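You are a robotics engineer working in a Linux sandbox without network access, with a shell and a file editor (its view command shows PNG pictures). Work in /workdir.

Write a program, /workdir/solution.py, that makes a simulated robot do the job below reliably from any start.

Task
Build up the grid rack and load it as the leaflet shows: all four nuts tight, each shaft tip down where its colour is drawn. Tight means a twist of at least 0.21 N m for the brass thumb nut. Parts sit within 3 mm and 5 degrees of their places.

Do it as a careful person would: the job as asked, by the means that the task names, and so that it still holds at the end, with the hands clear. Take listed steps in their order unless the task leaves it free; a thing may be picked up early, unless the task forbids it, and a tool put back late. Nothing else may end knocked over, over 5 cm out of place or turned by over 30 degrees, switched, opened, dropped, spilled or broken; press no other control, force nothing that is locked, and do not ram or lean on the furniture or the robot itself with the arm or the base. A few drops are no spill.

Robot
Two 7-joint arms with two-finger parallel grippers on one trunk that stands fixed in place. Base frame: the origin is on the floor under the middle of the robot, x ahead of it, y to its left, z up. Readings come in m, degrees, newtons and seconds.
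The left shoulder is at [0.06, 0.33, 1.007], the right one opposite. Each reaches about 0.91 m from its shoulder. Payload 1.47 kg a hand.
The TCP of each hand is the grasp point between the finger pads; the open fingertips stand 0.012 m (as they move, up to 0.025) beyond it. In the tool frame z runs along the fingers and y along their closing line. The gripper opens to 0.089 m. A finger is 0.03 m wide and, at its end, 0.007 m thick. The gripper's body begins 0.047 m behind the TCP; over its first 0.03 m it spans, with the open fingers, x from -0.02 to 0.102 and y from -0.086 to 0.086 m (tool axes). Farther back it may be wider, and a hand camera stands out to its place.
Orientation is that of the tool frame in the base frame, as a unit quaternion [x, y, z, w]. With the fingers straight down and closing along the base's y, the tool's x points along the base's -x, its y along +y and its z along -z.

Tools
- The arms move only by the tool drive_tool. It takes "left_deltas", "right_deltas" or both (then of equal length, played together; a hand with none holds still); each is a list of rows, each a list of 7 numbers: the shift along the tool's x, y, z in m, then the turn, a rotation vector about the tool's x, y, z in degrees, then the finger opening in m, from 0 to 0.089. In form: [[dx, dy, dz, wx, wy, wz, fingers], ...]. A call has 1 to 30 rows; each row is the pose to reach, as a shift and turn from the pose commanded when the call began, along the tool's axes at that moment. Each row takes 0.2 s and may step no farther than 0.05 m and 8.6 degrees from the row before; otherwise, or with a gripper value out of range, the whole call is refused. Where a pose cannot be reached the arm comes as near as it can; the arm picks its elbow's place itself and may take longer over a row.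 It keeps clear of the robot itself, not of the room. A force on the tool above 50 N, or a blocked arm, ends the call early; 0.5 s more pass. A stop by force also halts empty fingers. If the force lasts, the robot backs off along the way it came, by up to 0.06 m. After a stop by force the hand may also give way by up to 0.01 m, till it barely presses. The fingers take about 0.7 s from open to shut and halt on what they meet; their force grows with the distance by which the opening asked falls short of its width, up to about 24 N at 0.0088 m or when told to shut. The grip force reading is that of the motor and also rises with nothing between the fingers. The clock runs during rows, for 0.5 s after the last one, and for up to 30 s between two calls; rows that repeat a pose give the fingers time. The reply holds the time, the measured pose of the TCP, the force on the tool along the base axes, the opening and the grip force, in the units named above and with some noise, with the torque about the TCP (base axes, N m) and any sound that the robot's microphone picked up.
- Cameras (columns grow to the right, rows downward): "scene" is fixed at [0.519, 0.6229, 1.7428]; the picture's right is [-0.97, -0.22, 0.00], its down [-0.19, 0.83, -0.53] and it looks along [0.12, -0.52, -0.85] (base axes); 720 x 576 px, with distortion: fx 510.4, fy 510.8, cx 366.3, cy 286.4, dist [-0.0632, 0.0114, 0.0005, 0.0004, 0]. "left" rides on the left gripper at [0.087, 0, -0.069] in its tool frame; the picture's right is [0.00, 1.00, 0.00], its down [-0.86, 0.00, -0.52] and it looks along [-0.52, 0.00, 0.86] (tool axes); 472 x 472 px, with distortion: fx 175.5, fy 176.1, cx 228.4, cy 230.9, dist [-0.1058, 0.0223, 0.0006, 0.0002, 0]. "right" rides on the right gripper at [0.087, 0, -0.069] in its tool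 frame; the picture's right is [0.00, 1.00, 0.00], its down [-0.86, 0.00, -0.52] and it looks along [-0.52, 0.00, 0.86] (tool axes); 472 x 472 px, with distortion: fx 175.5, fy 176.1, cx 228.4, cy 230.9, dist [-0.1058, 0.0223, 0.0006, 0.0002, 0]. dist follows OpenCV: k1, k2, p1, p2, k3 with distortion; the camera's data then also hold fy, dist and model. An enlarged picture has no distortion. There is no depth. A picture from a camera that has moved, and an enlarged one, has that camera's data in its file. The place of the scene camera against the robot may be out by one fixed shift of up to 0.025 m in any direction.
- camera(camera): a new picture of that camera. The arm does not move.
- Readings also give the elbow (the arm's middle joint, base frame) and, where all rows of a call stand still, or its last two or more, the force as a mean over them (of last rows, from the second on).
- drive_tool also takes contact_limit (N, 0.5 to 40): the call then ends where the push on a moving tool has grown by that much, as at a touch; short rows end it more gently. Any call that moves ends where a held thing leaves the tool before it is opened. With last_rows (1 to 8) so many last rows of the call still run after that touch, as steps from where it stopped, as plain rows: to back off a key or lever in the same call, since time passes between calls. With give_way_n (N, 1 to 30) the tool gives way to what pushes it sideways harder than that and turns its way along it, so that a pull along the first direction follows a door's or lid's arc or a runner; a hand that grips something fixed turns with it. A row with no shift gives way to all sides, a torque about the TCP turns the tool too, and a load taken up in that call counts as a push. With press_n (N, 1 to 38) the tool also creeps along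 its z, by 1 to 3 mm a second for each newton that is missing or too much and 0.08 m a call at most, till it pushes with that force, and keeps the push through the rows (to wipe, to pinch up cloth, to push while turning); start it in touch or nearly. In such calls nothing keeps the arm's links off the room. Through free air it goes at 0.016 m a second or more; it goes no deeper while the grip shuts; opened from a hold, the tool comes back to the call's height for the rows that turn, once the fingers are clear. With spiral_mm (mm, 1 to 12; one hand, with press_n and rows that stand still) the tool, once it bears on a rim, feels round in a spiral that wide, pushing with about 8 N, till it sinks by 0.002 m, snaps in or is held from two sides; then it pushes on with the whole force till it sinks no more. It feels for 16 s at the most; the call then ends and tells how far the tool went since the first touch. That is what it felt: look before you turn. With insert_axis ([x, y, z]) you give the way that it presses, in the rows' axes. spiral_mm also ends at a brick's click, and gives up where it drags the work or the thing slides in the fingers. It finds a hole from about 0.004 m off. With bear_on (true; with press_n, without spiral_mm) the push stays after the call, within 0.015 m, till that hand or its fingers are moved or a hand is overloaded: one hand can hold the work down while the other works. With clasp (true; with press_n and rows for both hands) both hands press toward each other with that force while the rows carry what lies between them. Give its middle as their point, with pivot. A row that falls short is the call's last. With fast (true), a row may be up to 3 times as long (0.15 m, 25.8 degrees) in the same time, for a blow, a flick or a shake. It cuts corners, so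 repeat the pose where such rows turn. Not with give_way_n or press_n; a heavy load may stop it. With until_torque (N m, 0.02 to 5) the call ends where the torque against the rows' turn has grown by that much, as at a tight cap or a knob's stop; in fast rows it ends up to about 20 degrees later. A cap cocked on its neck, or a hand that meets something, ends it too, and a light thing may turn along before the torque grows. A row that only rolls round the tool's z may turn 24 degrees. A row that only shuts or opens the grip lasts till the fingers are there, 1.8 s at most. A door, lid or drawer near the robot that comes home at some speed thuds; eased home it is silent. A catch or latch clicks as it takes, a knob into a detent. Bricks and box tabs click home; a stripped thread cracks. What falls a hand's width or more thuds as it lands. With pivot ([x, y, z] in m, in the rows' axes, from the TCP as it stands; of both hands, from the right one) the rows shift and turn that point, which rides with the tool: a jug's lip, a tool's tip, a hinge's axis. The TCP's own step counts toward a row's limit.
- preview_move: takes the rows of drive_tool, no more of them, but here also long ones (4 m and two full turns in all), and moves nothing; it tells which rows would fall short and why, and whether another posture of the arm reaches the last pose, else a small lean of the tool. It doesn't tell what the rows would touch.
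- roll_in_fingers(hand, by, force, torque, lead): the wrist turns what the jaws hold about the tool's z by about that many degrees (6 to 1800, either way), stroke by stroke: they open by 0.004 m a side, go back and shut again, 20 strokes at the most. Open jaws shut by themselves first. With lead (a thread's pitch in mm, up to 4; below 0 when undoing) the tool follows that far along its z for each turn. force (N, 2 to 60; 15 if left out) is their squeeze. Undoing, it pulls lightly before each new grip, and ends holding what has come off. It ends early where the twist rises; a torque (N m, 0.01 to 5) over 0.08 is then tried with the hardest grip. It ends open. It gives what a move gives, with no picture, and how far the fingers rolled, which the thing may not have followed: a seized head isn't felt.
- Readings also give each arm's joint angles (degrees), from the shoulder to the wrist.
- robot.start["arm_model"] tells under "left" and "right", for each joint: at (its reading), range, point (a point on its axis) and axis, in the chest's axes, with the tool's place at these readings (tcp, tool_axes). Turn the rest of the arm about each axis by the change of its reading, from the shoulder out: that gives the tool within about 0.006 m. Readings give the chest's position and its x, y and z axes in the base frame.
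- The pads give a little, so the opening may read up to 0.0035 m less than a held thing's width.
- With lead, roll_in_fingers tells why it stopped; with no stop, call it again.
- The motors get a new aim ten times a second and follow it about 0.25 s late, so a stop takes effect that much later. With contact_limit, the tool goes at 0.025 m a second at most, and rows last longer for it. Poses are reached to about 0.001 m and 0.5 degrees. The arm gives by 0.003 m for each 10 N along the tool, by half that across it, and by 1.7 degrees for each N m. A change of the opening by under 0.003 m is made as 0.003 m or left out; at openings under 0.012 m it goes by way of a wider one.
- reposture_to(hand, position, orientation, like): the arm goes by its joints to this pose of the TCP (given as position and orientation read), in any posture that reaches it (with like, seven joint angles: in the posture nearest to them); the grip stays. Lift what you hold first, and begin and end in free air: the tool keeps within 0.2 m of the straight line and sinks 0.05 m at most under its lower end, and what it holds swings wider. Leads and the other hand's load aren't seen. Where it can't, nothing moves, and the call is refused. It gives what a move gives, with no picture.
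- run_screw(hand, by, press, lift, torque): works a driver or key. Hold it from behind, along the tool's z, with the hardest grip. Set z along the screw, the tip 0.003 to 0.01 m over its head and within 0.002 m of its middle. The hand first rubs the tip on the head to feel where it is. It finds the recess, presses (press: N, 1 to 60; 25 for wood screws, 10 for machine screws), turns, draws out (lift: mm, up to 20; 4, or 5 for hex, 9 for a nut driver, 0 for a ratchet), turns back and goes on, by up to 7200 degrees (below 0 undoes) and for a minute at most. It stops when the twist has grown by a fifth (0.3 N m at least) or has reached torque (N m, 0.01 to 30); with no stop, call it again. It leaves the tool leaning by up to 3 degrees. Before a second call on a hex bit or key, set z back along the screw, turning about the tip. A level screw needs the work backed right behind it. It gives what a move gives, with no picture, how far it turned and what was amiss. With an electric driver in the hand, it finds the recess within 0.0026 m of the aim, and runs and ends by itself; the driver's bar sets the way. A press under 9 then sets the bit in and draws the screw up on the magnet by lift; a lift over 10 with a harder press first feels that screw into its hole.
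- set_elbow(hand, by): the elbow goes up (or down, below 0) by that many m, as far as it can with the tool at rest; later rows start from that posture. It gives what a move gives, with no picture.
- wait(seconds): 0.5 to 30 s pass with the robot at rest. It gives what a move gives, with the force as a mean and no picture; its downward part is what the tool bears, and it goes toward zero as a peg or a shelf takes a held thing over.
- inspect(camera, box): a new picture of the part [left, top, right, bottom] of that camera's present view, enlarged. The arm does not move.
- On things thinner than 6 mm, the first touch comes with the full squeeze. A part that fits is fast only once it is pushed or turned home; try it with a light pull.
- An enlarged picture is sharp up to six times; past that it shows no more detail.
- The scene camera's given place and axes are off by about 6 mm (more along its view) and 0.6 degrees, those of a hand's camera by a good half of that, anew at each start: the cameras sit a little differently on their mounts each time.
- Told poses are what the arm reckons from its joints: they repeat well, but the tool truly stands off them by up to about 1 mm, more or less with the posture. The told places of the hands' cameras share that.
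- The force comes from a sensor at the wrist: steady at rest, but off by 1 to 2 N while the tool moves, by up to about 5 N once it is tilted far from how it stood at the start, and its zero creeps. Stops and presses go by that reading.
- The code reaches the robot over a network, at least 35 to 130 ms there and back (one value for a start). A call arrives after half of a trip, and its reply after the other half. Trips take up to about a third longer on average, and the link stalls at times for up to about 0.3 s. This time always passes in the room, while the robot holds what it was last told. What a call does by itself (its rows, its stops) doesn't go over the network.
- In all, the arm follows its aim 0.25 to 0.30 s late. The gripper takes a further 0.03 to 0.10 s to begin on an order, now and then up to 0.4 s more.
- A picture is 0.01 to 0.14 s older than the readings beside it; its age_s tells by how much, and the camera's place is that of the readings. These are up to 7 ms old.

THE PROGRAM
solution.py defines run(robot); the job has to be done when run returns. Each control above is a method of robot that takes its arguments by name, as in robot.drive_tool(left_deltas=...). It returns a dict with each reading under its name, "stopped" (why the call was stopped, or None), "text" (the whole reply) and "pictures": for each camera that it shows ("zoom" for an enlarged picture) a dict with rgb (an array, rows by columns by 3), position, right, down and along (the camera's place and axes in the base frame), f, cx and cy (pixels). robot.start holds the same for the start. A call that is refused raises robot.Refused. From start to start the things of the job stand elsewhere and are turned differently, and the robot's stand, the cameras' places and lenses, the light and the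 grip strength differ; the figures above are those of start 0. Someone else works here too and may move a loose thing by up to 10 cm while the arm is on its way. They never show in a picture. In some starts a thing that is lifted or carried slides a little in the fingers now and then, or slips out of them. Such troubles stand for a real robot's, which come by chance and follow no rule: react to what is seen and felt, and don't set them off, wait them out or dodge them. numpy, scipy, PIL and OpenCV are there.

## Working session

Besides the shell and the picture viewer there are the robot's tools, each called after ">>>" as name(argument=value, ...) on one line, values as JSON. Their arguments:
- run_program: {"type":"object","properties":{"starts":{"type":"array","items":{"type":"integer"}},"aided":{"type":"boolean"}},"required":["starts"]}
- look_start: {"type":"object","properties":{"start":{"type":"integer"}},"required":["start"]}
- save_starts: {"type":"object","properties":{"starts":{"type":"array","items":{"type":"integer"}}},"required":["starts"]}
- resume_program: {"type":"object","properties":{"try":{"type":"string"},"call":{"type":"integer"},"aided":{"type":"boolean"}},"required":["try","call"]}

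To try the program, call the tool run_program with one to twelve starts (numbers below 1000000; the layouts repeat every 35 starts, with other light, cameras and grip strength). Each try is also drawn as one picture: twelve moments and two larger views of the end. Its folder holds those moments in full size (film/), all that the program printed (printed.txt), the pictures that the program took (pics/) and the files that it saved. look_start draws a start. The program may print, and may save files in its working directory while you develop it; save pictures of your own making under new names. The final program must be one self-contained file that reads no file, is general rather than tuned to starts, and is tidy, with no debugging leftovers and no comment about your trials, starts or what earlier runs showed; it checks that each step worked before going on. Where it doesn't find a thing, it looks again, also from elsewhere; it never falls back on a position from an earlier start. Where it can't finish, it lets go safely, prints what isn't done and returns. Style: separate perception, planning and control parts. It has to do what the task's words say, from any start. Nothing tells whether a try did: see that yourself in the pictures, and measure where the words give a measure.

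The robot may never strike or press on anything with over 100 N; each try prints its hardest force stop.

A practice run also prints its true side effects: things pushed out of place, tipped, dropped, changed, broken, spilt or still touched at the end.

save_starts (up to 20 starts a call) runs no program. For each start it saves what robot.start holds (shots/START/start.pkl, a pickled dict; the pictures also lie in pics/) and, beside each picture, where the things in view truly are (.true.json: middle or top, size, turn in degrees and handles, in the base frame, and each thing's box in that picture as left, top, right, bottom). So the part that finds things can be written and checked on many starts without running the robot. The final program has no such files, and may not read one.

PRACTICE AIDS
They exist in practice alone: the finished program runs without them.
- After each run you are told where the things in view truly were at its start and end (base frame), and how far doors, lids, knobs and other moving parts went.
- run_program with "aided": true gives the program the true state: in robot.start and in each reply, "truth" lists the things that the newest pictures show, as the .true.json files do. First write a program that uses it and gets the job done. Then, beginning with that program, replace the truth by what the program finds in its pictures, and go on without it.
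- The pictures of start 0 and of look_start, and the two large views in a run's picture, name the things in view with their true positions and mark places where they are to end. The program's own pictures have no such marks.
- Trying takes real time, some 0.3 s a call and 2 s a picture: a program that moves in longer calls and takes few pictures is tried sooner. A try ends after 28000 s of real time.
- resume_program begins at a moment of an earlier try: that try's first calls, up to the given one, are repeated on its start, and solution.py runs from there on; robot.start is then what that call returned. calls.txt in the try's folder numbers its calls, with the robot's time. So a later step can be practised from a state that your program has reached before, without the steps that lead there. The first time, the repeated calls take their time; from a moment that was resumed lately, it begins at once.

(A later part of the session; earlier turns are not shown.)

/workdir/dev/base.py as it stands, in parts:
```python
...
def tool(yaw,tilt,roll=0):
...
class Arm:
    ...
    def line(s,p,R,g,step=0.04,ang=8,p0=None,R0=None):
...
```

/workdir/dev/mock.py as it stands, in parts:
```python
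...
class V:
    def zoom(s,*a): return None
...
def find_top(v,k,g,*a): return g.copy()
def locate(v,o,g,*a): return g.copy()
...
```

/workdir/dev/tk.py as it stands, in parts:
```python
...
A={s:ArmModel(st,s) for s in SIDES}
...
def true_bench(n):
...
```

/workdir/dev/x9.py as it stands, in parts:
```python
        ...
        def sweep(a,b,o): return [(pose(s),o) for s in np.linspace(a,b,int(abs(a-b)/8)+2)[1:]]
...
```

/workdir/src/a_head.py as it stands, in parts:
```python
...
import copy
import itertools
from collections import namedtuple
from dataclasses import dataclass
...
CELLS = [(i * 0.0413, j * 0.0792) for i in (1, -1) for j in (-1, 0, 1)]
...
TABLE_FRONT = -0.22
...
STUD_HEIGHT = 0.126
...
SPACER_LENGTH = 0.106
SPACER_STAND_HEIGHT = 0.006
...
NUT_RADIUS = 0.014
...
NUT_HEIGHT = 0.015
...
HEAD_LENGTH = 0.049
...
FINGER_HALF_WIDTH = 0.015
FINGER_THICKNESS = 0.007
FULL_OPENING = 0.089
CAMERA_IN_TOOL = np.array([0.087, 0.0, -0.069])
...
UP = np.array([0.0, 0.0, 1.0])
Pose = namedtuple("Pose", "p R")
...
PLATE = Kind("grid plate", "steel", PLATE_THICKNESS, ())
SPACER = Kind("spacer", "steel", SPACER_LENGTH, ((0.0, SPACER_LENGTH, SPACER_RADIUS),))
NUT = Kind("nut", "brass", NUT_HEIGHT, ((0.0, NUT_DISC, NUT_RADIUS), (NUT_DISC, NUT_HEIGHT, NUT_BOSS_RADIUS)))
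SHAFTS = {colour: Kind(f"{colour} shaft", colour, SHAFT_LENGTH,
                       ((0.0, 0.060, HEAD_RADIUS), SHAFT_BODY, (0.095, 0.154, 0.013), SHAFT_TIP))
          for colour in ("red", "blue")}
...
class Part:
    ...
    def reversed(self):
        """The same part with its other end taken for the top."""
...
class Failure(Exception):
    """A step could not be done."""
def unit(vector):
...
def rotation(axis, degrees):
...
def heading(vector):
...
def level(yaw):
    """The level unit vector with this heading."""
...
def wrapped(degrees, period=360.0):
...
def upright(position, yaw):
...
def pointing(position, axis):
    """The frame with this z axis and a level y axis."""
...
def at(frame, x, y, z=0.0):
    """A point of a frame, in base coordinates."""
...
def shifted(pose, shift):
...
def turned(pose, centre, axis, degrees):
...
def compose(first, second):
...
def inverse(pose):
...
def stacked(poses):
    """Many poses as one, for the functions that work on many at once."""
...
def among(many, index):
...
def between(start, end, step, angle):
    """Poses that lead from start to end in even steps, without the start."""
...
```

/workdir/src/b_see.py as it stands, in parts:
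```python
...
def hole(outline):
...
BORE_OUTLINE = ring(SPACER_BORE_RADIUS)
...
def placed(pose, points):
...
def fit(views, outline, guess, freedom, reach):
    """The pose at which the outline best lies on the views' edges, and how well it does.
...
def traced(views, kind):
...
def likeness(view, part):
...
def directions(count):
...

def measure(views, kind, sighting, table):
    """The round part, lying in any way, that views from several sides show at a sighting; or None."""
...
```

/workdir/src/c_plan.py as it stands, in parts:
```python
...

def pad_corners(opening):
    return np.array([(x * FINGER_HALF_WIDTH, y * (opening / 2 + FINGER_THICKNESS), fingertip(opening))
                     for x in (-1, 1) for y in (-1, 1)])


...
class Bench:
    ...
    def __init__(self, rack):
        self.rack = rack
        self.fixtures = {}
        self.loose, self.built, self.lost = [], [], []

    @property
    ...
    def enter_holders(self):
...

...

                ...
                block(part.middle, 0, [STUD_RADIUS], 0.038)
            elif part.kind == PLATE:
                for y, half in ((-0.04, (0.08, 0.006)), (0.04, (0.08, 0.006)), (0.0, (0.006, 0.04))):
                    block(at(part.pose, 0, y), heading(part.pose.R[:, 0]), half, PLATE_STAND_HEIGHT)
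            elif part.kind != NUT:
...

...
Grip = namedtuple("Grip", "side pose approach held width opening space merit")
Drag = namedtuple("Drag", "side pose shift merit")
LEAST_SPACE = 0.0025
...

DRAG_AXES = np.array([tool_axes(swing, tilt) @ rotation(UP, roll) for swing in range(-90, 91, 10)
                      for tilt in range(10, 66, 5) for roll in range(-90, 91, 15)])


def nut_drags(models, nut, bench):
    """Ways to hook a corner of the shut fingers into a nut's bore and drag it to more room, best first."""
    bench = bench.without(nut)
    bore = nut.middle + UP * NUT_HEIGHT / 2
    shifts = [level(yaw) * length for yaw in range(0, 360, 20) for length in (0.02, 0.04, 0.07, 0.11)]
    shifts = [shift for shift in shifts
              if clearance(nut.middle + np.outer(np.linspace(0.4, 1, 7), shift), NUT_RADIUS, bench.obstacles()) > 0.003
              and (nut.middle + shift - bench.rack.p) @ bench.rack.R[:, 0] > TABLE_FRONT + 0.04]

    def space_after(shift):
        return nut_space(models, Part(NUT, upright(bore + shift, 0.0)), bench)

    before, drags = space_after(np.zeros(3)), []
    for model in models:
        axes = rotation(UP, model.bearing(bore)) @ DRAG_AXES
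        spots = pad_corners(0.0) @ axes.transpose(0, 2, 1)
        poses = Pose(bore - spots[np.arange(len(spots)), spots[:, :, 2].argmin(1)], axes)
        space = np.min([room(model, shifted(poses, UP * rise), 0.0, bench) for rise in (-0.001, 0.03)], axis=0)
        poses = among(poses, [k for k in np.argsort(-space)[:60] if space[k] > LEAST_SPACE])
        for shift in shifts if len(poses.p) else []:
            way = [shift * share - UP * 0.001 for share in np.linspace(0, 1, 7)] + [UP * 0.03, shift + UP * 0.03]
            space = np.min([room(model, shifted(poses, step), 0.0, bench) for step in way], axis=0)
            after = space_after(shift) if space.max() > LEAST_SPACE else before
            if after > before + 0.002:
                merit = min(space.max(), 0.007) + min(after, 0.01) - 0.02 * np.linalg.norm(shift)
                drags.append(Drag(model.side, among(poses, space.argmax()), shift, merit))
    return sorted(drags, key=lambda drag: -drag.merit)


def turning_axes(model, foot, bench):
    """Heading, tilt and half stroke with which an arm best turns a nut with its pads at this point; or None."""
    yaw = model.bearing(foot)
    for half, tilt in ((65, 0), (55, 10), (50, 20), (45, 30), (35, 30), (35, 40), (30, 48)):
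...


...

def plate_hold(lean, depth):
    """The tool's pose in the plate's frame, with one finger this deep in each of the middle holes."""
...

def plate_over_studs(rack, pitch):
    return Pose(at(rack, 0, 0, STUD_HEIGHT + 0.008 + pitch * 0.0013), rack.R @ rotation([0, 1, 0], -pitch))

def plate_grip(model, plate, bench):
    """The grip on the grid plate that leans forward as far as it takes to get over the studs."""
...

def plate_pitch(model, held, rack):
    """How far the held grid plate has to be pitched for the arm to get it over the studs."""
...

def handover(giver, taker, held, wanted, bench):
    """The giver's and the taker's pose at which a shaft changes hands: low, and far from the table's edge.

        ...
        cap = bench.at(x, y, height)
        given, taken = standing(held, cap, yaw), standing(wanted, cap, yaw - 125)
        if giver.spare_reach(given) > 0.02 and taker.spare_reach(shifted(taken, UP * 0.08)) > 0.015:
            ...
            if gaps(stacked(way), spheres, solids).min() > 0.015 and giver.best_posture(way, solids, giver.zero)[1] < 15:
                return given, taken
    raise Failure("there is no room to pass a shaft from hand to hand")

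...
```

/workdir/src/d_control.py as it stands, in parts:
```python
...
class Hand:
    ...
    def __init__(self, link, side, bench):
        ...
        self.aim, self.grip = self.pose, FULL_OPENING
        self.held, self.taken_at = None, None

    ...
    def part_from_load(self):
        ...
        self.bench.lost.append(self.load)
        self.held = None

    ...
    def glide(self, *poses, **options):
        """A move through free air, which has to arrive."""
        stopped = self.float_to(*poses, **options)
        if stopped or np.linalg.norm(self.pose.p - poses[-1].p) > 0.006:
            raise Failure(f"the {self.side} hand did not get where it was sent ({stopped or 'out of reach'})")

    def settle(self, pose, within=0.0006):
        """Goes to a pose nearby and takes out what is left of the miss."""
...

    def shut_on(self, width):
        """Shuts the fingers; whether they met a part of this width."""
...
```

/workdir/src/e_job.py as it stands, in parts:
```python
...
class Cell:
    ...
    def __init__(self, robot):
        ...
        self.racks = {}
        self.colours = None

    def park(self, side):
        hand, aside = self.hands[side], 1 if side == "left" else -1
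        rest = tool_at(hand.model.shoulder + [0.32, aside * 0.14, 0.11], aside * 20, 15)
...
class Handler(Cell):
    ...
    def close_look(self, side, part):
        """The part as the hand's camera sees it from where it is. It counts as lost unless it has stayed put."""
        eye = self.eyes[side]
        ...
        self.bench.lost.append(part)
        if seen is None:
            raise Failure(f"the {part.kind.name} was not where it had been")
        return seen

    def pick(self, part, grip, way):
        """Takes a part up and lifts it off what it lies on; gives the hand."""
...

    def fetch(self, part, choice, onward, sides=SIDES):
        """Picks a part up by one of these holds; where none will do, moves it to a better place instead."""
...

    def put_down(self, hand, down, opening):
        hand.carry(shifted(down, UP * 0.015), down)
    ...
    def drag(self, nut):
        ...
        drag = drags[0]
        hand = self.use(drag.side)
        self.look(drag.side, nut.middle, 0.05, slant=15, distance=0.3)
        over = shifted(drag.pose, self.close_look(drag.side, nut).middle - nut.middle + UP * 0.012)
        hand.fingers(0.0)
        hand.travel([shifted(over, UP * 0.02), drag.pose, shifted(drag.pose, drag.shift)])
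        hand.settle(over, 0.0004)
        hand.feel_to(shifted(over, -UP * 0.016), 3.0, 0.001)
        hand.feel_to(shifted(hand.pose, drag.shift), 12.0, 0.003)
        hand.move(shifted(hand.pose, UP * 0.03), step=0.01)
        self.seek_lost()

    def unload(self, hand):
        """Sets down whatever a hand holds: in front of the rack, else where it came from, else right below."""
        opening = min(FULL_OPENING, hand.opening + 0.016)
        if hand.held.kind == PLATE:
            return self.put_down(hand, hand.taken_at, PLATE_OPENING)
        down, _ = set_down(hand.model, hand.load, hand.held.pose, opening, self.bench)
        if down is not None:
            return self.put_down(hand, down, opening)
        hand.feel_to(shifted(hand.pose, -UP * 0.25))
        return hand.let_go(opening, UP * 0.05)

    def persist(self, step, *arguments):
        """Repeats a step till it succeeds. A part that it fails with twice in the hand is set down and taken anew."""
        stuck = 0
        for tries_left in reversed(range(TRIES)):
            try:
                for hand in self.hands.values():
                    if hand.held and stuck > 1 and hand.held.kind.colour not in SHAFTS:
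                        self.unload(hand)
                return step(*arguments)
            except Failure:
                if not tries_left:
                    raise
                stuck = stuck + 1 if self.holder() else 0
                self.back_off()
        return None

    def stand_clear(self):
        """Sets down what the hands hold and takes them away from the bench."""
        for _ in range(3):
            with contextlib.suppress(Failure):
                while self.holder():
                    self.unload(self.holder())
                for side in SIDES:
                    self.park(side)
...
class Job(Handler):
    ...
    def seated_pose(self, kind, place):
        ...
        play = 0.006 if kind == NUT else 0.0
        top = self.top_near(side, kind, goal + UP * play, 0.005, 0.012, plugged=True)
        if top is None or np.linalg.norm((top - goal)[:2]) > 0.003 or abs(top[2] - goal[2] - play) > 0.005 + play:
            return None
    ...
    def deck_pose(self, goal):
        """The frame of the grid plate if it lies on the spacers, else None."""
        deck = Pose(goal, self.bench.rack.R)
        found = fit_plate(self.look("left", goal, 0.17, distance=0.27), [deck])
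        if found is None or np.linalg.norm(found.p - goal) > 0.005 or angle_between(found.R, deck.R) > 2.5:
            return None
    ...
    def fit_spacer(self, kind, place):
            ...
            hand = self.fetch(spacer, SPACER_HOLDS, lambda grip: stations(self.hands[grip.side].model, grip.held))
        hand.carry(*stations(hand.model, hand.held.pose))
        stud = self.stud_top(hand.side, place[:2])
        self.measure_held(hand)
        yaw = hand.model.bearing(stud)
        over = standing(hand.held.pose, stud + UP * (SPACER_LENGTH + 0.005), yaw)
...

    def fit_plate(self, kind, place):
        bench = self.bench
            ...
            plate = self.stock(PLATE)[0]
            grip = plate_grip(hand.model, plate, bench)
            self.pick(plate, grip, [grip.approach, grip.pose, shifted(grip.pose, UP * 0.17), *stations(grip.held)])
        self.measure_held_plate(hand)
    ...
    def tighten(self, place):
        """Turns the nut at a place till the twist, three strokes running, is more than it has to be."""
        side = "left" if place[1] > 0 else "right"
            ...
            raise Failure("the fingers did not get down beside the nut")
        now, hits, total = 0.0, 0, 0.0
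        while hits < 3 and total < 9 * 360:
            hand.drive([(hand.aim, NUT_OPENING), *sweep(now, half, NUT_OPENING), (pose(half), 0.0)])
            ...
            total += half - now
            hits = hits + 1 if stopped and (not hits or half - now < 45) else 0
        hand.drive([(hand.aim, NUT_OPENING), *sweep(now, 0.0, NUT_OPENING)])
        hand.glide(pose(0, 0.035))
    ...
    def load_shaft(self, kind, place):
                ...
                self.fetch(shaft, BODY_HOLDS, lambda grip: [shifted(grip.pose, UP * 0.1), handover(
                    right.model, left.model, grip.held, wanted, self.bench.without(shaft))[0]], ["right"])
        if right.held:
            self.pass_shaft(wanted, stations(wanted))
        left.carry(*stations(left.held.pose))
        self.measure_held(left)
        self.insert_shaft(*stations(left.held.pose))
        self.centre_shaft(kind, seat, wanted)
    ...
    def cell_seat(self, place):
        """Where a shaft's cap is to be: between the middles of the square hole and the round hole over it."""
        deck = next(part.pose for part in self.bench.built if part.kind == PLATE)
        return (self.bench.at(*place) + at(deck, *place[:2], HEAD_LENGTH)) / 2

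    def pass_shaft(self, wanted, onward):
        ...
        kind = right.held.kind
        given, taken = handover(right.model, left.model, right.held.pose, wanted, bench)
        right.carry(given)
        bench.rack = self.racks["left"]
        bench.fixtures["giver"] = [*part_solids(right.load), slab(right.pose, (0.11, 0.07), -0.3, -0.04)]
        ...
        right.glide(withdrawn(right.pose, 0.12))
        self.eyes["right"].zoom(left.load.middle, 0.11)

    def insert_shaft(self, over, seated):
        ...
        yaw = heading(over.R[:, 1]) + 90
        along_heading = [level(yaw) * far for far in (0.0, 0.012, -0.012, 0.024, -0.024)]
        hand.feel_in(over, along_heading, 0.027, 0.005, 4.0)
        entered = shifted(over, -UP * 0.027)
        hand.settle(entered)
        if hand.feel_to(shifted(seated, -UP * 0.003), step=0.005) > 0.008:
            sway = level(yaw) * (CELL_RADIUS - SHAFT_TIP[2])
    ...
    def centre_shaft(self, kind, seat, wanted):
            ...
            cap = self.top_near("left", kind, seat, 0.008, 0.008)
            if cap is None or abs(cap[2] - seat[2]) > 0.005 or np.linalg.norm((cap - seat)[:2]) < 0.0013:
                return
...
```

View /workdir/pics/a.png

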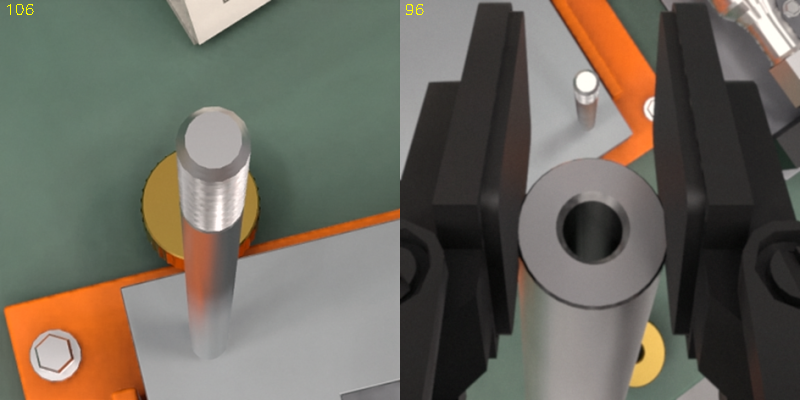

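```bash
cd /workdir && cp -r src old/src_023 && python3 - <<'E'
import re
def sub(f,a,b,n=1):
    s=open(f).read(); assert s.count(a)>=1,(f,a); assert n!=1 or s.count(a)==1,(f,a,s.count(a)); open(f,'w').write(s.replace(a,b))
B,C,D,J=['src/%s.py'%x for x in('b_see','c_plan','d_control','e_job')]
# ---- perception
s=open(B).read(); i=s.index('def measure(views')
s=s[:i]+'''def best_fit(views, kind, seeds, freedom):
    """The round part that suits the views best, from scored guesses at its pose; or None."""
    tinted, outline = traced(views, kind)
    best, least = None, 0.45
    for _, seed in sorted(seeds, key=lambda seed: -seed[0])[:8]:
        pose, quality = fit(tinted, outline, seed, freedom, 0.003)
        part = Part(kind, pointing(pose.p, pose.R[:, 2]))
        if quality > least and max(likeness(view, part) for view in views) > 0.5:
            best, least = part, quality
    return best


def measure(views, kind, sighting, table):
    """The round part, lying in any way, that views from several sides show at a sighting; or None."""
    tinted, outline = traced(views, kind)
    centre = sighting.line[len(sighting.line) // 5]
    supports = [edge_support(view, centre) for view in tinted]
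    seeds = []
    for axis, depth in itertools.product(directions(600 if kind == SPACER else 200), sighting.depths):
        pose = pointing(centre + axis * depth, axis)
        score = sum(support(outline(view, pose), pose, sighting.line - centre) for view, support in zip(tinted, supports))
        score[sighting.line[:, 2] + min(axis[2] * depth, axis[2] * (depth - kind.length)) < table - 0.005] = -np.inf
        seeds.append((score.max(), shifted(pose, sighting.line[score.argmax()] - centre)))
    best = best_fit(views, kind, seeds, (0.008, 0.008, 0.012, 20, 20, 0))
    return best.reversed() if best is not None and kind == SPACER and best.lean > 90 else best


def find_end_on(view, part):
    """An upright part that the view looks down on, with a spacer's lean from the far end of its bore; or None."""
    top, axis = find_top(view, part.kind, part.pose.p, 0.008, 0.012), part.pose.R[:, 2]
    if top is not None and part.kind == SPACER:
        end = locate(view, BORE_OUTLINE, top - axis * SPACER_LENGTH, 0.005)
        axis = None if end is None else unit(top - end)
    return None if top is None or axis is None else Part(part.kind, pointing(top, axis))


def find_held(view, part, tool):
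    """A round part that may have slid and swung between the fingers of a tool, or None."""
    (tinted,), outline = traced([view], part.kind)
    support, closing = edge_support(tinted, part.pose.p), tool.R[:, 1]
    across = unit(np.cross(closing, part.pose.R[:, 2]))
    start = Pose(part.pose.p, np.column_stack([across, closing, np.cross(across, closing)]))
    steps = np.arange(-0.018, 0.0181, 0.001)
    slides = np.array(list(itertools.product(steps, (-0.001, 0.0, 0.001), steps))) @ tool.R.T
    seeds = []
    for swing in range(-45, 46, 3):
        pose = turned(start, tool.p, closing, swing)
        score = support(outline(view, pose), pose, slides)
        seeds.append((score.max(), shifted(pose, slides[score.argmax()])))
    return best_fit([view], part.kind, seeds, (0.006, 0.003, 0.006, 0, 8, 0))
'''
open(B,'w').write(s)
# ---- planning: drags
s=open(C).read(); i=s.index('DRAG_AXES ='); j=s.index('def turning_axes')
s=s[:i]+'''DRAG_AXES = np.array([tool_axes(swing, tilt) @ rotation(UP, roll) for swing in range(-90, 91, 10)
                      for tilt in range(25, 66, 5) for roll in (-30, -15, -3, 3, 15, 30)])
DRAG_SINK = 0.003


def nut_drags(models, nut, bench):
    """Ways to hook the corner of one fingertip into a nut's bore and drag it to more room, best first."""
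    bench = bench.without(nut)
    bore = nut.middle + UP * NUT_HEIGHT / 2
    shifts = [level(yaw) * length for yaw in range(0, 360, 20) for length in (0.02, 0.04, 0.07, 0.11)]
    shifts = [shift for shift in shifts
              if clearance(nut.middle + np.outer(np.linspace(0.4, 1, 7), shift), NUT_RADIUS, bench.obstacles()) > 0.003
              and (nut.middle + shift - bench.rack.p) @ bench.rack.R[:, 0] > TABLE_FRONT + 0.04]

    @functools.lru_cache(maxsize=None)
    def space_after(*shift):
        return nut_space(models, Part(NUT, upright(bore + shift, 0.0)), bench)

    before, drags = space_after(0.0, 0.0, 0.0), []
    for model, opening in itertools.product(models, (0.02, 0.05, 0.085)):
        axes = rotation(UP, model.bearing(bore)) @ DRAG_AXES
        hooks = pad_corners(opening - FINGER_THICKNESS) @ axes.transpose(0, 2, 1)
        poses = Pose(bore - hooks[np.arange(len(hooks)), hooks[:, :, 2].argmin(1)], axes)
        space = np.min([room(model, shifted(poses, UP * rise), opening, bench) for rise in (-DRAG_SINK, 0.03)], axis=0)
        poses = among(poses, [k for k in np.argsort(-space)[:40] if space[k] > LEAST_SPACE])
        for shift in shifts if len(poses.p) else []:
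            way = [shift * share - UP * DRAG_SINK for share in np.linspace(0, 1, 7)] + [UP * 0.03, shift + UP * 0.03]
            space = np.min([room(model, shifted(poses, step), opening, bench) for step in way], axis=0)
            after = space_after(*shift) if space.max() > LEAST_SPACE else before
            if after > before + 0.002:
                merit = min(space.max(), 0.01) + min(after, 0.01) - 0.02 * np.linalg.norm(shift)
                drags.append(Drag(model.side, among(poses, space.argmax()), opening, shift, merit))
    return sorted(drags, key=lambda drag: -drag.merit)


'''+s[j:]
open(C,'w').write(s)
sub(C,'"side pose shift merit"','"side pose opening shift merit"')
sub('src/a_head.py','import itertools\n','import functools\nimport itertools\n')
# ---- control
sub(D,'''        stopped = self.float_to(*poses, **options)
        if stopped or np.linalg.norm(self.pose.p - poses[-1].p) > 0.006:''','''        stopped = self.float_to(*poses, **options)
        for _ in range(2):
            if not stopped and np.linalg.norm(self.pose.p - poses[-1].p) > 0.003:
                stopped = self.float_to(poses[-1], step=0.012)
        if stopped or np.linalg.norm(self.pose.p - poses[-1].p) > 0.006:''')
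sub(D,'''    def shut_on(self, width):''','''    def wipe(self, shift, force):
        """Goes along a level shift while it presses down."""
        down = (-UP @ self.aim.R).tolist()
        self.drive([(self.aim, self.grip)] * 4 + [(pose, self.grip) for pose in between(self.aim, shifted(self.aim, shift), 0.005, 5.0)],
                   press_n=force, insert_axis=down)
        self.aim = self.pose

    def shut_on(self, width):''')
# ---- job
sub(J,'''        self.colours = None

    def park''','''        self.colours = None
        self.blind_spots = []

    def park''')
sub(J,'''        """The part as the hand's camera sees it from where it is. It counts as lost unless it has stayed put."""''',
'''        """The part as the hand's camera sees it from where it is. It counts as lost till it is in the fingers.

        A part that was missed here before, and then found in the same place, is only hidden from this side."""''')
sub(J,'''        if seen is None:
            raise Failure(f"the {part.kind.name} was not where it had been")
        return seen
''','''        if seen is None and all(np.linalg.norm(part.middle - spot) > 0.005 for spot in self.blind_spots):
            self.blind_spots.append(part.middle)
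            raise Failure(f"the {part.kind.name} was not where it had been")
        return seen or part
''')
s=open(J).read(); i=s.index('        hand = self.use(drag.side)\n'); j=s.index('    def persist')
s=s[:i]+'''        hand = self.use(drag.side)
        hand.travel([shifted(drag.pose, UP * 0.03), drag.pose, shifted(drag.pose, drag.shift)], drag.opening)
        over = shifted(drag.pose, self.close_look(drag.side, nut).middle - nut.middle + UP * 0.01)
        hand.settle(over, 0.0004)
        hand.feel_to(shifted(over, -UP * 0.016), 3.0, 0.001)
        hand.wipe(drag.shift, 6.0)
        hand.float_to(shifted(hand.pose, UP * 0.033), step=0.01)
        self.seek_lost()

    def measure_held(self, hand):
        """Finds the round part in a hand; whether it lies there about as it was thought to."""
        eye, load = self.eyes[hand.side], hand.load
        seen = None
        if load.lean < 8 and unit(at(hand.pose, *CAMERA_IN_TOOL) - load.pose.p)[2] > 0.8:
            seen = find_end_on(eye.zoom(load.pose.p, load.kind.stretches[0][2] + 0.012), load)
        seen = seen or find_held(eye.zoom((load.pose.p + hand.pose.p) / 2, 0.06), load, hand.pose)
        if seen is None:
            raise Failure(f"the {load.kind.name} is not seen in the hand")
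        hand.hold(load.kind, seen.pose)
        return np.linalg.norm(seen.pose.p - load.pose.p) < 0.006 and np.linalg.norm(seen.pose.R[:, 2] - load.pose.R[:, 2]) < 0.05

    def present(self, hand, stations):
        """Brings the load to the first of the stations that suit the way it lies in the fingers when it gets there."""
        for _ in range(3):
            way = stations(hand.held.pose)
            if room(hand.model, stacked(way), hand.opening, self.bench).min() < 0 and self.unload(hand):
                raise Failure("a part had slid too far in the fingers")
            hand.carry(*way)
            if self.measure_held(hand):
                return
        raise Failure(f"the {hand.held.kind.name} keeps sliding in the fingers")

    def unload(self, hand):
        """Sets what a hand holds down, the grid plate where it came from; whether there was a place for it."""
        if hand.held.kind == PLATE:
            down, opening = hand.taken_at, PLATE_OPENING
        else:
            opening = min(FULL_OPENING, hand.opening + 0.016)
            down, _ = set_down(hand.model, hand.load, hand.held.pose, opening, self.bench)
        if down is not None:
            self.put_down(hand, down, opening)
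        return down is not None

'''+s[j:]
open(J,'w').write(s)
sub(J,'if hand.held and stuck > 1 and hand.held.kind.colour not in SHAFTS:','if hand.held and stuck > 1:')
sub(J,'''                while self.holder():
                    self.unload(self.holder())
''','''                for hand in self.hands.values():
                    if hand.held and not self.unload(hand):
                        hand.feel_to(shifted(hand.pose, -UP * 0.25))
                        hand.let_go(FULL_OPENING, UP * 0.05)
''')
sub(J,"np.linalg.norm((top - goal)[:2]) > 0.003 or abs","np.linalg.norm((top - goal)[:2]) > 0.005 or abs")
sub(J,"top = self.top_near(side, kind, goal + UP * play, 0.005, 0.012, plugged=True)","top = self.top_near(side, kind, goal + UP * play, 0.006, 0.012, plugged=True)")
sub(J,'''        """The frame of the grid plate if it lies on the spacers, else None."""
        deck = Pose(goal, self.bench.rack.R)
        found = fit_plate(self.look("left", goal, 0.17, distance=0.27), [deck])
        if found is None or np.linalg.norm(found.p - goal) > 0.005 or''','''        """The frame of the grid plate if it lies on the spacers, else None; seen as the shafts' caps will be."""
        hand, deck = self.use("left"), Pose(goal, self.bench.rack.R)
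        hand.travel([tool_at(goal + UP * (HEAD_LENGTH + 0.03), hand.model.bearing(goal), 50)], HEAD_OPENING)
        found = fit_plate(self.eyes["left"].zoom(goal, 0.17), [deck])
        if found is None or np.linalg.norm(found.p - goal) > 0.007 or''')
s=open(J).read(); i=s.index('        hand.carry(*stations(hand.model, hand.held.pose))\n        stud = self.stud_top'); j=s.index('    def fit_plate(self')
s=s[:i]+'''        self.present(hand, functools.partial(stations, hand.model))
        stud = self.stud_top(hand.side, place[:2])
        yaw = hand.model.bearing(stud)
        over = standing(hand.held.pose, stud + UP * (SPACER_LENGTH + 0.005), yaw)
        hand.glide(shifted(over, UP * 0.008), step=0.012)
        over = hand.feel_in(over, search_pattern(yaw, 0.002, 2), 0.014, 0.004, 4.0)
        seat = shifted(over, -UP * (STUD_HEIGHT + 0.005))
        if not any(hand.feel_to(seat, limit, 0.005) < 0.01 for limit in (7.0, 12.0)):
            hand.float_to(over, shifted(over, UP * 0.012), step=0.01)
            raise Failure("the spacer did not slide down the stud")
        hand.let_go(SPACER_OPENING, UP * 0.06)

    def on_peg(self, spacer):
        return spacer.lean < 1 and abs(spacer.pose.p[2] - self.bench.table - SPACER_STAND_HEIGHT - SPACER_LENGTH) < 0.002

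'''+s[j:]
open(J,'w').write(s)
sub(J,'''        hand.carry(*stations(hand.model, hand.held.pose))
        stud = self.stud_top(hand.side, place[:2])
        self.measure_held(hand)
''','''        self.present(hand, functools.partial(stations, hand.model))
        stud = self.stud_top(hand.side, place[:2])
''')
sub(J,'''        now, hits, total = 0.0, 0, 0.0
        while''','''        hand.drive(sweep(0.0, -half, NUT_OPENING) + [(pose(-half), NUT_OPENING)] * 3)
        idle = hand.reading("ft_torque")[2]
        now, hits, total = -half, 0, 0.0
        while''')
sub(J,'''            hits = hits + 1 if stopped and (not hits or half - now < 45) else 0
''','''            firm = (not hits or half - now < 45) if stopped else hand.reading("ft_torque")[2] - idle > 0.12
            hits = hits + 1 if firm else 0
''')
sub(J,'''"""Turns the nut at a place till the twist, three strokes running, is more than it has to be."""''','''"""Turns the nut at a place till, three strokes running, the twist is more than it has to be or the pads slip."""''')
sub(J,'''        left.carry(*stations(left.held.pose))
        self.measure_held(left)
''','''        self.present(left, stations)
''')
sub(J,'''        """Where a shaft's cap is to be: between the middles of the square hole and the round hole over it."""
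        deck = next(part.pose for part in self.bench.built if part.kind == PLATE)
        return (self.bench.at(*place) + at(deck, *place[:2], HEAD_LENGTH)) / 2
''','''        """Where a shaft's cap is to be: over the middle of the grid plate's hole."""
        return at(next(part.pose for part in self.bench.built if part.kind == PLATE), *place[:2], HEAD_LENGTH)
''')
sub(J,'''        given, taken = handover(right.model, left.model, right.held.pose, wanted, bench)
        right.carry(given)
''','''        self.present(right, lambda held: [handover(right.model, left.model, held, wanted, bench)[0]])
        right.settle(standing(right.held.pose, right.load.pose.p, heading(right.pose.R[:, 1]) + 90), 0.001)
        taken = standing(wanted, right.load.pose.p, heading(right.pose.R[:, 1]) + 90 - HANDOVER_ANGLE)
''')
sub(J,'''        self.eyes["right"].zoom(left.load.middle, 0.11)
''','')
sub(J,"handover(right.model, left.model, held, wanted, bench)[0]","handover(right.model, left.model, held, wanted, bench)")
sub(J,"self.bench.without(shaft))[0]]","self.bench.without(shaft))]")
sub(C,'''def handover(giver, taker, held, wanted, bench):
    """The giver's and the taker's pose at which''','''HANDOVER_ANGLE = 125


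def handover(giver, taker, held, wanted, bench):
    """The giver's pose at which''')
sub(C,"standing(wanted, cap, yaw - 125)","standing(wanted, cap, yaw - HANDOVER_ANGLE)")
sub(C,"                return given, taken\n","                return given\n")
sub(J,'''for far in (0.0, 0.012, -0.012, 0.024, -0.024)]
        hand.feel_in(over, along_heading, 0.027, 0.005, 4.0)
        entered = shifted(over, -UP * 0.027)
        hand.settle(entered)
        if hand''','''for far in (0.0, 0.02, -0.02, 0.04, -0.04, 0.06, -0.06)]
        hand.feel_in(over, along_heading, 0.034, 0.005, 4.0)
        entered = shifted(over, -UP * 0.034)
        hand.settle(entered)
        if hand''')
sub(J,"np.linalg.norm((cap - seat)[:2]) < 0.0013","np.linalg.norm((cap - seat)[:2]) < 0.001")
E
grep -n "heading(over.R\[:, 1\])\|heading(held.R" src/*.py; python3 - <<'E'
exec(open('/workdir/dev/tk.py').read())
print(heading(tool_axes(30,50)[:,1]))
E
```

```text
src/c_plan.py:396:    axes = rotation(UP, yaw - 90 - heading(held.R[1])) @ held.R.T
src/e_job.py:579:        yaw = heading(over.R[:, 1]) + 90
-60.00000000000001
```

```bash
cd /workdir && cat > dev/ed.py <<'E'
def sub(f,a,b,n=1):
    s=open(f).read(); assert s.count(a)>=1,(f,a); assert n!=1 or s.count(a)==1,(f,a,s.count(a)); open(f,'w').write(s.replace(a,b))
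def cut(f,a,b,new):
    s=open(f).read(); assert s.count(a)==1,(f,a,s.count(a)); i=s.index(a); j=s.index(b,i) if b else len(s); open(f,'w').write(s[:i]+new+s[j:])
H,B,C,D,J=['/workdir/src/%s.py'%x for x in('a_head','b_see','c_plan','d_control','e_job')]
E
python3 - <<'E'
exec(open('/workdir/dev/ed.py').read())
sub(C,'''def pad_corners(opening):
    return np.array([(x * FINGER_HALF_WIDTH, y * (opening / 2 + FINGER_THICKNESS), fingertip(opening))''','''def pad_corners(opening, outward=FINGER_THICKNESS):
    return np.array([(x * FINGER_HALF_WIDTH, y * (opening / 2 + outward), fingertip(opening))''')
sub(C,"pad_corners(opening - FINGER_THICKNESS)","pad_corners(opening, FINGER_THICKNESS / 2)")
cut(C,'def plate_hold(','def plate_over_studs','''def plate_hold(lean, tilt, depth):
    """The tool's pose in the plate's frame, with one finger this deep in each of the middle holes."""
    axes = rotation([0, 1, 0], -lean) @ tool_axes(-90, tilt)
    return Pose(axes[:, 2] * (-depth - (pad_corners(PLATE_WIDTH) @ axes[2]).min()) / axes[2, 2], axes)


''')
cut(C,'def plate_grip(','def plate_pitch','''def plate_grip(model, plate, hold, bench):
    """The grip on the grid plate by a hold, with the room that it leaves under the holes."""
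    frame = plate.pose if plate.pose.R[:, 0] @ level(45) > 0 else Pose(plate.pose.p, plate.pose.R @ rotation(UP, 180))
    pose = compose(frame, hold)
    way = stacked([pose, withdrawn(pose, 0.04)])
    space = min(room(model, way, opening, bench.without(plate)).min() for opening in (PLATE_OPENING, PLATE_WIDTH))
    if (placed(pose, pad_corners(PLATE_WIDTH))[:, 2] < bench.table - 0.001).any():
        space = -1.0
    return Grip(model.side, pose, among(way, 1), inverse(hold), PLATE_WIDTH, PLATE_OPENING, space, 0.0)


def fitting_grip(model, plate, bench):
    """The deep grip on the grid plate that leans forward as far as it takes to get over the studs; or None."""
    for depth in (0.023, 0.019):
        options = [plate_hold(lean, 15 - lean / 2, depth) for lean in range(21)]
        hold = next((hold for lean, hold in enumerate(options) if model.spare_reach(
            compose(plate_over_studs(bench.rack, np.clip(lean - 5, 0, 4)), hold)) > 0.008), options[-1])
        grip = plate_grip(model, plate, hold, bench)
        if grip.space > LEAST_SPACE:
            return grip
    return None


def shifting_grips(model, plate, bench):
    """Any grips with which to bring the grid plate back onto its stand, those by the middle holes first."""
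    options = itertools.product(sorted({y for _, y in CELLS}, key=abs), (0.016, 0.011, 0.007, 0.003), (0, 15, -15, 30, -30))
    found = [plate_grip(model, plate, shifted(plate_hold(0, tilt, depth), [0, y, 0]), bench)
             for y, depth, tilt in options if depth > 0.0005 * abs(tilt)]
    return [grip for grip in found if grip.space > 0.001]


''')
sub(C,'''        self.fixtures = {}
''','''        self.fixtures = {}
        self.plate_stand = None
''')
sub(C,'''            elif part.kind == PLATE:
                for y, half''','''            elif part.kind == PLATE:
                self.plate_stand = upright(part.pose.p, wrapped(heading(part.pose.R[:, 0]), 180))
                for y, half''')
sub(D,"self.held, self.taken_at = None, None","self.held = None")
cut(J,'    def pick(self','    def fetch','''    def grasp(self, part, grip, way):
        """Shuts a hand on a part; gives the hand."""
        hand = self.use(grip.side)
        hand.travel(way, grip.opening)
        seen = self.close_look(grip.side, part)
        change = compose(seen.pose, inverse(part.pose))
        approach, pose = compose(change, grip.approach), compose(change, grip.pose)
        hand.settle(approach, 0.001)
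        if hand.feel_to(pose, 4.0, 0.005) > 0.004 or not hand.shut_on(grip.width):
            hand.fingers(grip.opening)
            hand.float_to(approach, step=0.01)
            raise Failure(f"the fingers missed the {part.kind.name}")
        self.bench.lost.remove(part)
        hand.hold(part.kind, compose(pose, grip.held))
        return hand

    def pick(self, part, grip, way):
        """Takes a part up and lifts it off what it lies on; gives the hand."""
        hand = self.grasp(part, grip, way)
        axis = hand.load.pose.R[:, 2]
        upright_rod = part.kind not in (NUT, PLATE) and axis[2] > 0.6
        hand.glide(shifted(hand.aim, axis * 0.042 if upright_rod else UP * (0.008 if part.kind == NUT else 0.03)), step=0.008)
        return hand

''')
sub(J,'''    def put_down(self, hand''','''    def restore_plate(self, plate):
        """Lifts the grid plate back onto its stand, or slides it there where only outer holes have room."""
        model, stand = self.hands["left"].model, self.bench.plate_stand
        options = [] if stand is None else shifting_grips(model, plate, self.bench)
        grip, way = self.workable(plate, options, lambda grip: [compose(stand, inverse(grip.held))])
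        if grip is None:
            raise Failure("there is no room to take the grid plate")
        if np.linalg.norm(grip.held.p) < 0.04:
            self.unload(self.pick(plate, grip, way))
        else:
            hand = self.grasp(plate, grip, way)
            hand.move(shifted(way[-1], UP * 0.002), step=0.005, angle=2.0, contact_limit=20.0)
            hand.let_go(PLATE_OPENING, UP * 0.05)

    def put_down(self, hand''')
sub(J,'''        """Sets what a hand holds down, the grid plate where it came from; whether there was a place for it."""
        if hand.held.kind == PLATE:
            down, opening = hand.taken_at, PLATE_OPENING
''','''        """Sets what a hand holds down, the grid plate on its stand; whether there was a place for it."""
        if hand.held.kind == PLATE:
            stand, opening = self.bench.plate_stand, PLATE_OPENING
            down = stand and compose(stand, inverse(hand.held.pose))
''')
sub(J,'''            grip = plate_grip(hand.model, plate, bench)
''','''            grip = fitting_grip(hand.model, plate, bench)
            if grip is None:
                self.restore_plate(plate)
                raise Failure("the grid plate had to be moved first")
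''')
E
python3 - <<'E'
exec(open('/workdir/dev/tk.py').read())
for n in 0,9,1,8:
    b=true_bench(n); p=[x for x in b.loose if x.kind==PLATE][0]; b.loose=[x for x in b.loose if x.kind!=SPACER]
    for sh,tl in ((0,0,0),0),((-.029,-.027,0),0),((0,.05,0),-9),((.02,0,0),0),((0,.2,-.022),0),((0,.08,-.006),-7):
        q=Part(PLATE,turned(shifted(p.pose,np.array(sh)),p.pose.p+sh,[1,0,0],tl)); b.loose=[x for x in b.loose if x.kind!=PLATE]+[q]
        g=fitting_grip(A['left'],q,b); s=shifting_grips(A['left'],q,b)
        print(n,sh,None if g is None else round(g.space,4),len(s),[(inverse(x.held).p.round(3),round(x.space,4)) for x in s[:1]])
E
(python3 dev/mock.py 0 1 4 5 8 9 > /tmp/m1.txt 2>&1 & python3 dev/mock.py 12 15 18 19 2 3 > /tmp/m2.txt 2>&1; wait); cat /tmp/m1.txt /tmp/m2.txt | cut -c1-170 | tail -50
```

```text
0 (0, 0, 0) 0.0147 28 [(array([0.   , 0.   , 0.007]), np.float64(0.015))]
0 (-0.029, -0.027, 0) None 9 [(array([ 0.   , -0.079,  0.007]), np.float64(0.015))]
0 (0, 0.05, 0) None 10 [(array([-0.   , -0.077,  0.01 ]), np.float64(0.003))]
0 (0.02, 0, 0) None 16 [(array([ 0.   , -0.079,  0.007]), np.float64(0.015))]
0 (0, 0.2, -0.022) None 1 [(array([ 0.   , -0.079,  0.02 ]), np.float64(0.015))]
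0 (0, 0.08, -0.006) None 18 [(array([0.   , 0.   , 0.007]), np.float64(0.015))]
9 (0, 0, 0) 0.015 2 [(array([ 0.   , -0.003,  0.01 ]), np.float64(0.0012))]
9 (-0.029, -0.027, 0) None 9 [(array([ 0.   , -0.079,  0.007]), np.float64(0.0062))]
9 (0, 0.05, 0) None 0 []
9 (0.02, 0, 0) None 0 []
9 (0, 0.2, -0.022) None 0 []
9 (0, 0.08, -0.006) None 0 []
1 (0, 0, 0) 0.0142 0 []
1 (-0.029, -0.027, 0) None 7 [(array([ 0.   , -0.079,  0.007]), np.float64(0.015))]
1 (0, 0.05, 0) None 0 []
1 (0.02, 0, 0) None 0 []
1 (0, 0.2, -0.022) None 0 []
1 (0, 0.08, -0.006) None 0 []
8 (0, 0, 0) 0.015 29 [(array([0.   , 0.   , 0.007]), np.float64(0.015))]
8 (-0.029, -0.027, 0) None 9 [(array([ 0.   , -0.079,  0.007]), np.float64(0.015))]
8 (0, 0.05, 0) None 11 [(array([-0.   , -0.077,  0.01 ]), np.float64(0.003))]
8 (0.02, 0, 0) None 18 [(array([ 0.   , -0.079,  0.007]), np.float64(0.015))]
8 (0, 0.2, -0.022) None 3 [(array([0.  , 0.  , 0.02]), np.float64(0.015))]
8 (0, 0.08, -0.006) None 23 [(array([0.   , 0.   , 0.007]), np.float64(0.015))]
start 0 [0.72 0.08 0.78]
Traceback (most recent call last):
  File "/workdir/dev/mock.py", line 84, in <module>
    for n in map(int,sys.argv[1:]): main(n)
                                    ~~~~^^^
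  File "/workdir/dev/mock.py", line 79, in main
    try: J.persist(st,*args)
         ~~~~~~~~~^^^^^^^^^^
  File "<string>", line 557, in persist
  File "/workdir/dev/mock.py", line 77, in st
    try: return step(*a)
                ~~~~^^^^
  File "<string>", line 856, in load_cell
  File "<string>", line 598, in install
  File "<string>", line 784, in load_shaft
  File "<string>", line 799, in pass_shaft
  File "<string>", line 533, in present
  File "<string>", line 520, in measure_held
  File "<string>", line 791, in find_held
  File "<string>", line 658, in traced
AttributeError: 'NoneType' object has no attribute 'only'
start 12 [0.72 0.08 0.78]
   drag [('left', array([-0.007,  0.039,  0.   ]))]
   found nut [ 0.14   0.158 -0.026] lean 0
Traceback (most recent call last):
  File "/workdir/dev/mock.py", line 84, in <module>
    for n in map(int,sys.argv[1:]): main(n)
                                    ~~~~^^^
  File "/workdir/dev/mock.py", line 79, in main
    try: J.persist(st,*args)
         ~~~~~~~~~^^^^^^^^^^
  File "<string>", line 557, in persist
  File "/workdir/dev/mock.py", line 77, in st
    try: return step(*a)
                ~~~~^^^^
  File "<string>", line 856, in load_cell
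  File "<string>", line 598, in install
  File "<string>", line 784, in load_shaft
  File "<string>", line 799, in pass_shaft
  File "<string>", line 533, in present
  File "<string>", line 520, in measure_held
  File "<string>", line 791, in find_held
  File "<string>", line 658, in traced
AttributeError: 'NoneType' object has no attribute 'only'
```

```bash
cd /workdir; ls; wc -l src/*
```

```text
__pycache__
dev
mont.py
old
pics
runs
shots
solution.py
src
start0
t2.py
truth.txt
      0 src/__pycache__
    209 src/a_head.py
    593 src/b_see.py
    678 src/c_plan.py
    227 src/d_control.py
    666 src/e_job.py
      3 src/mk.sh
   2376 total
```

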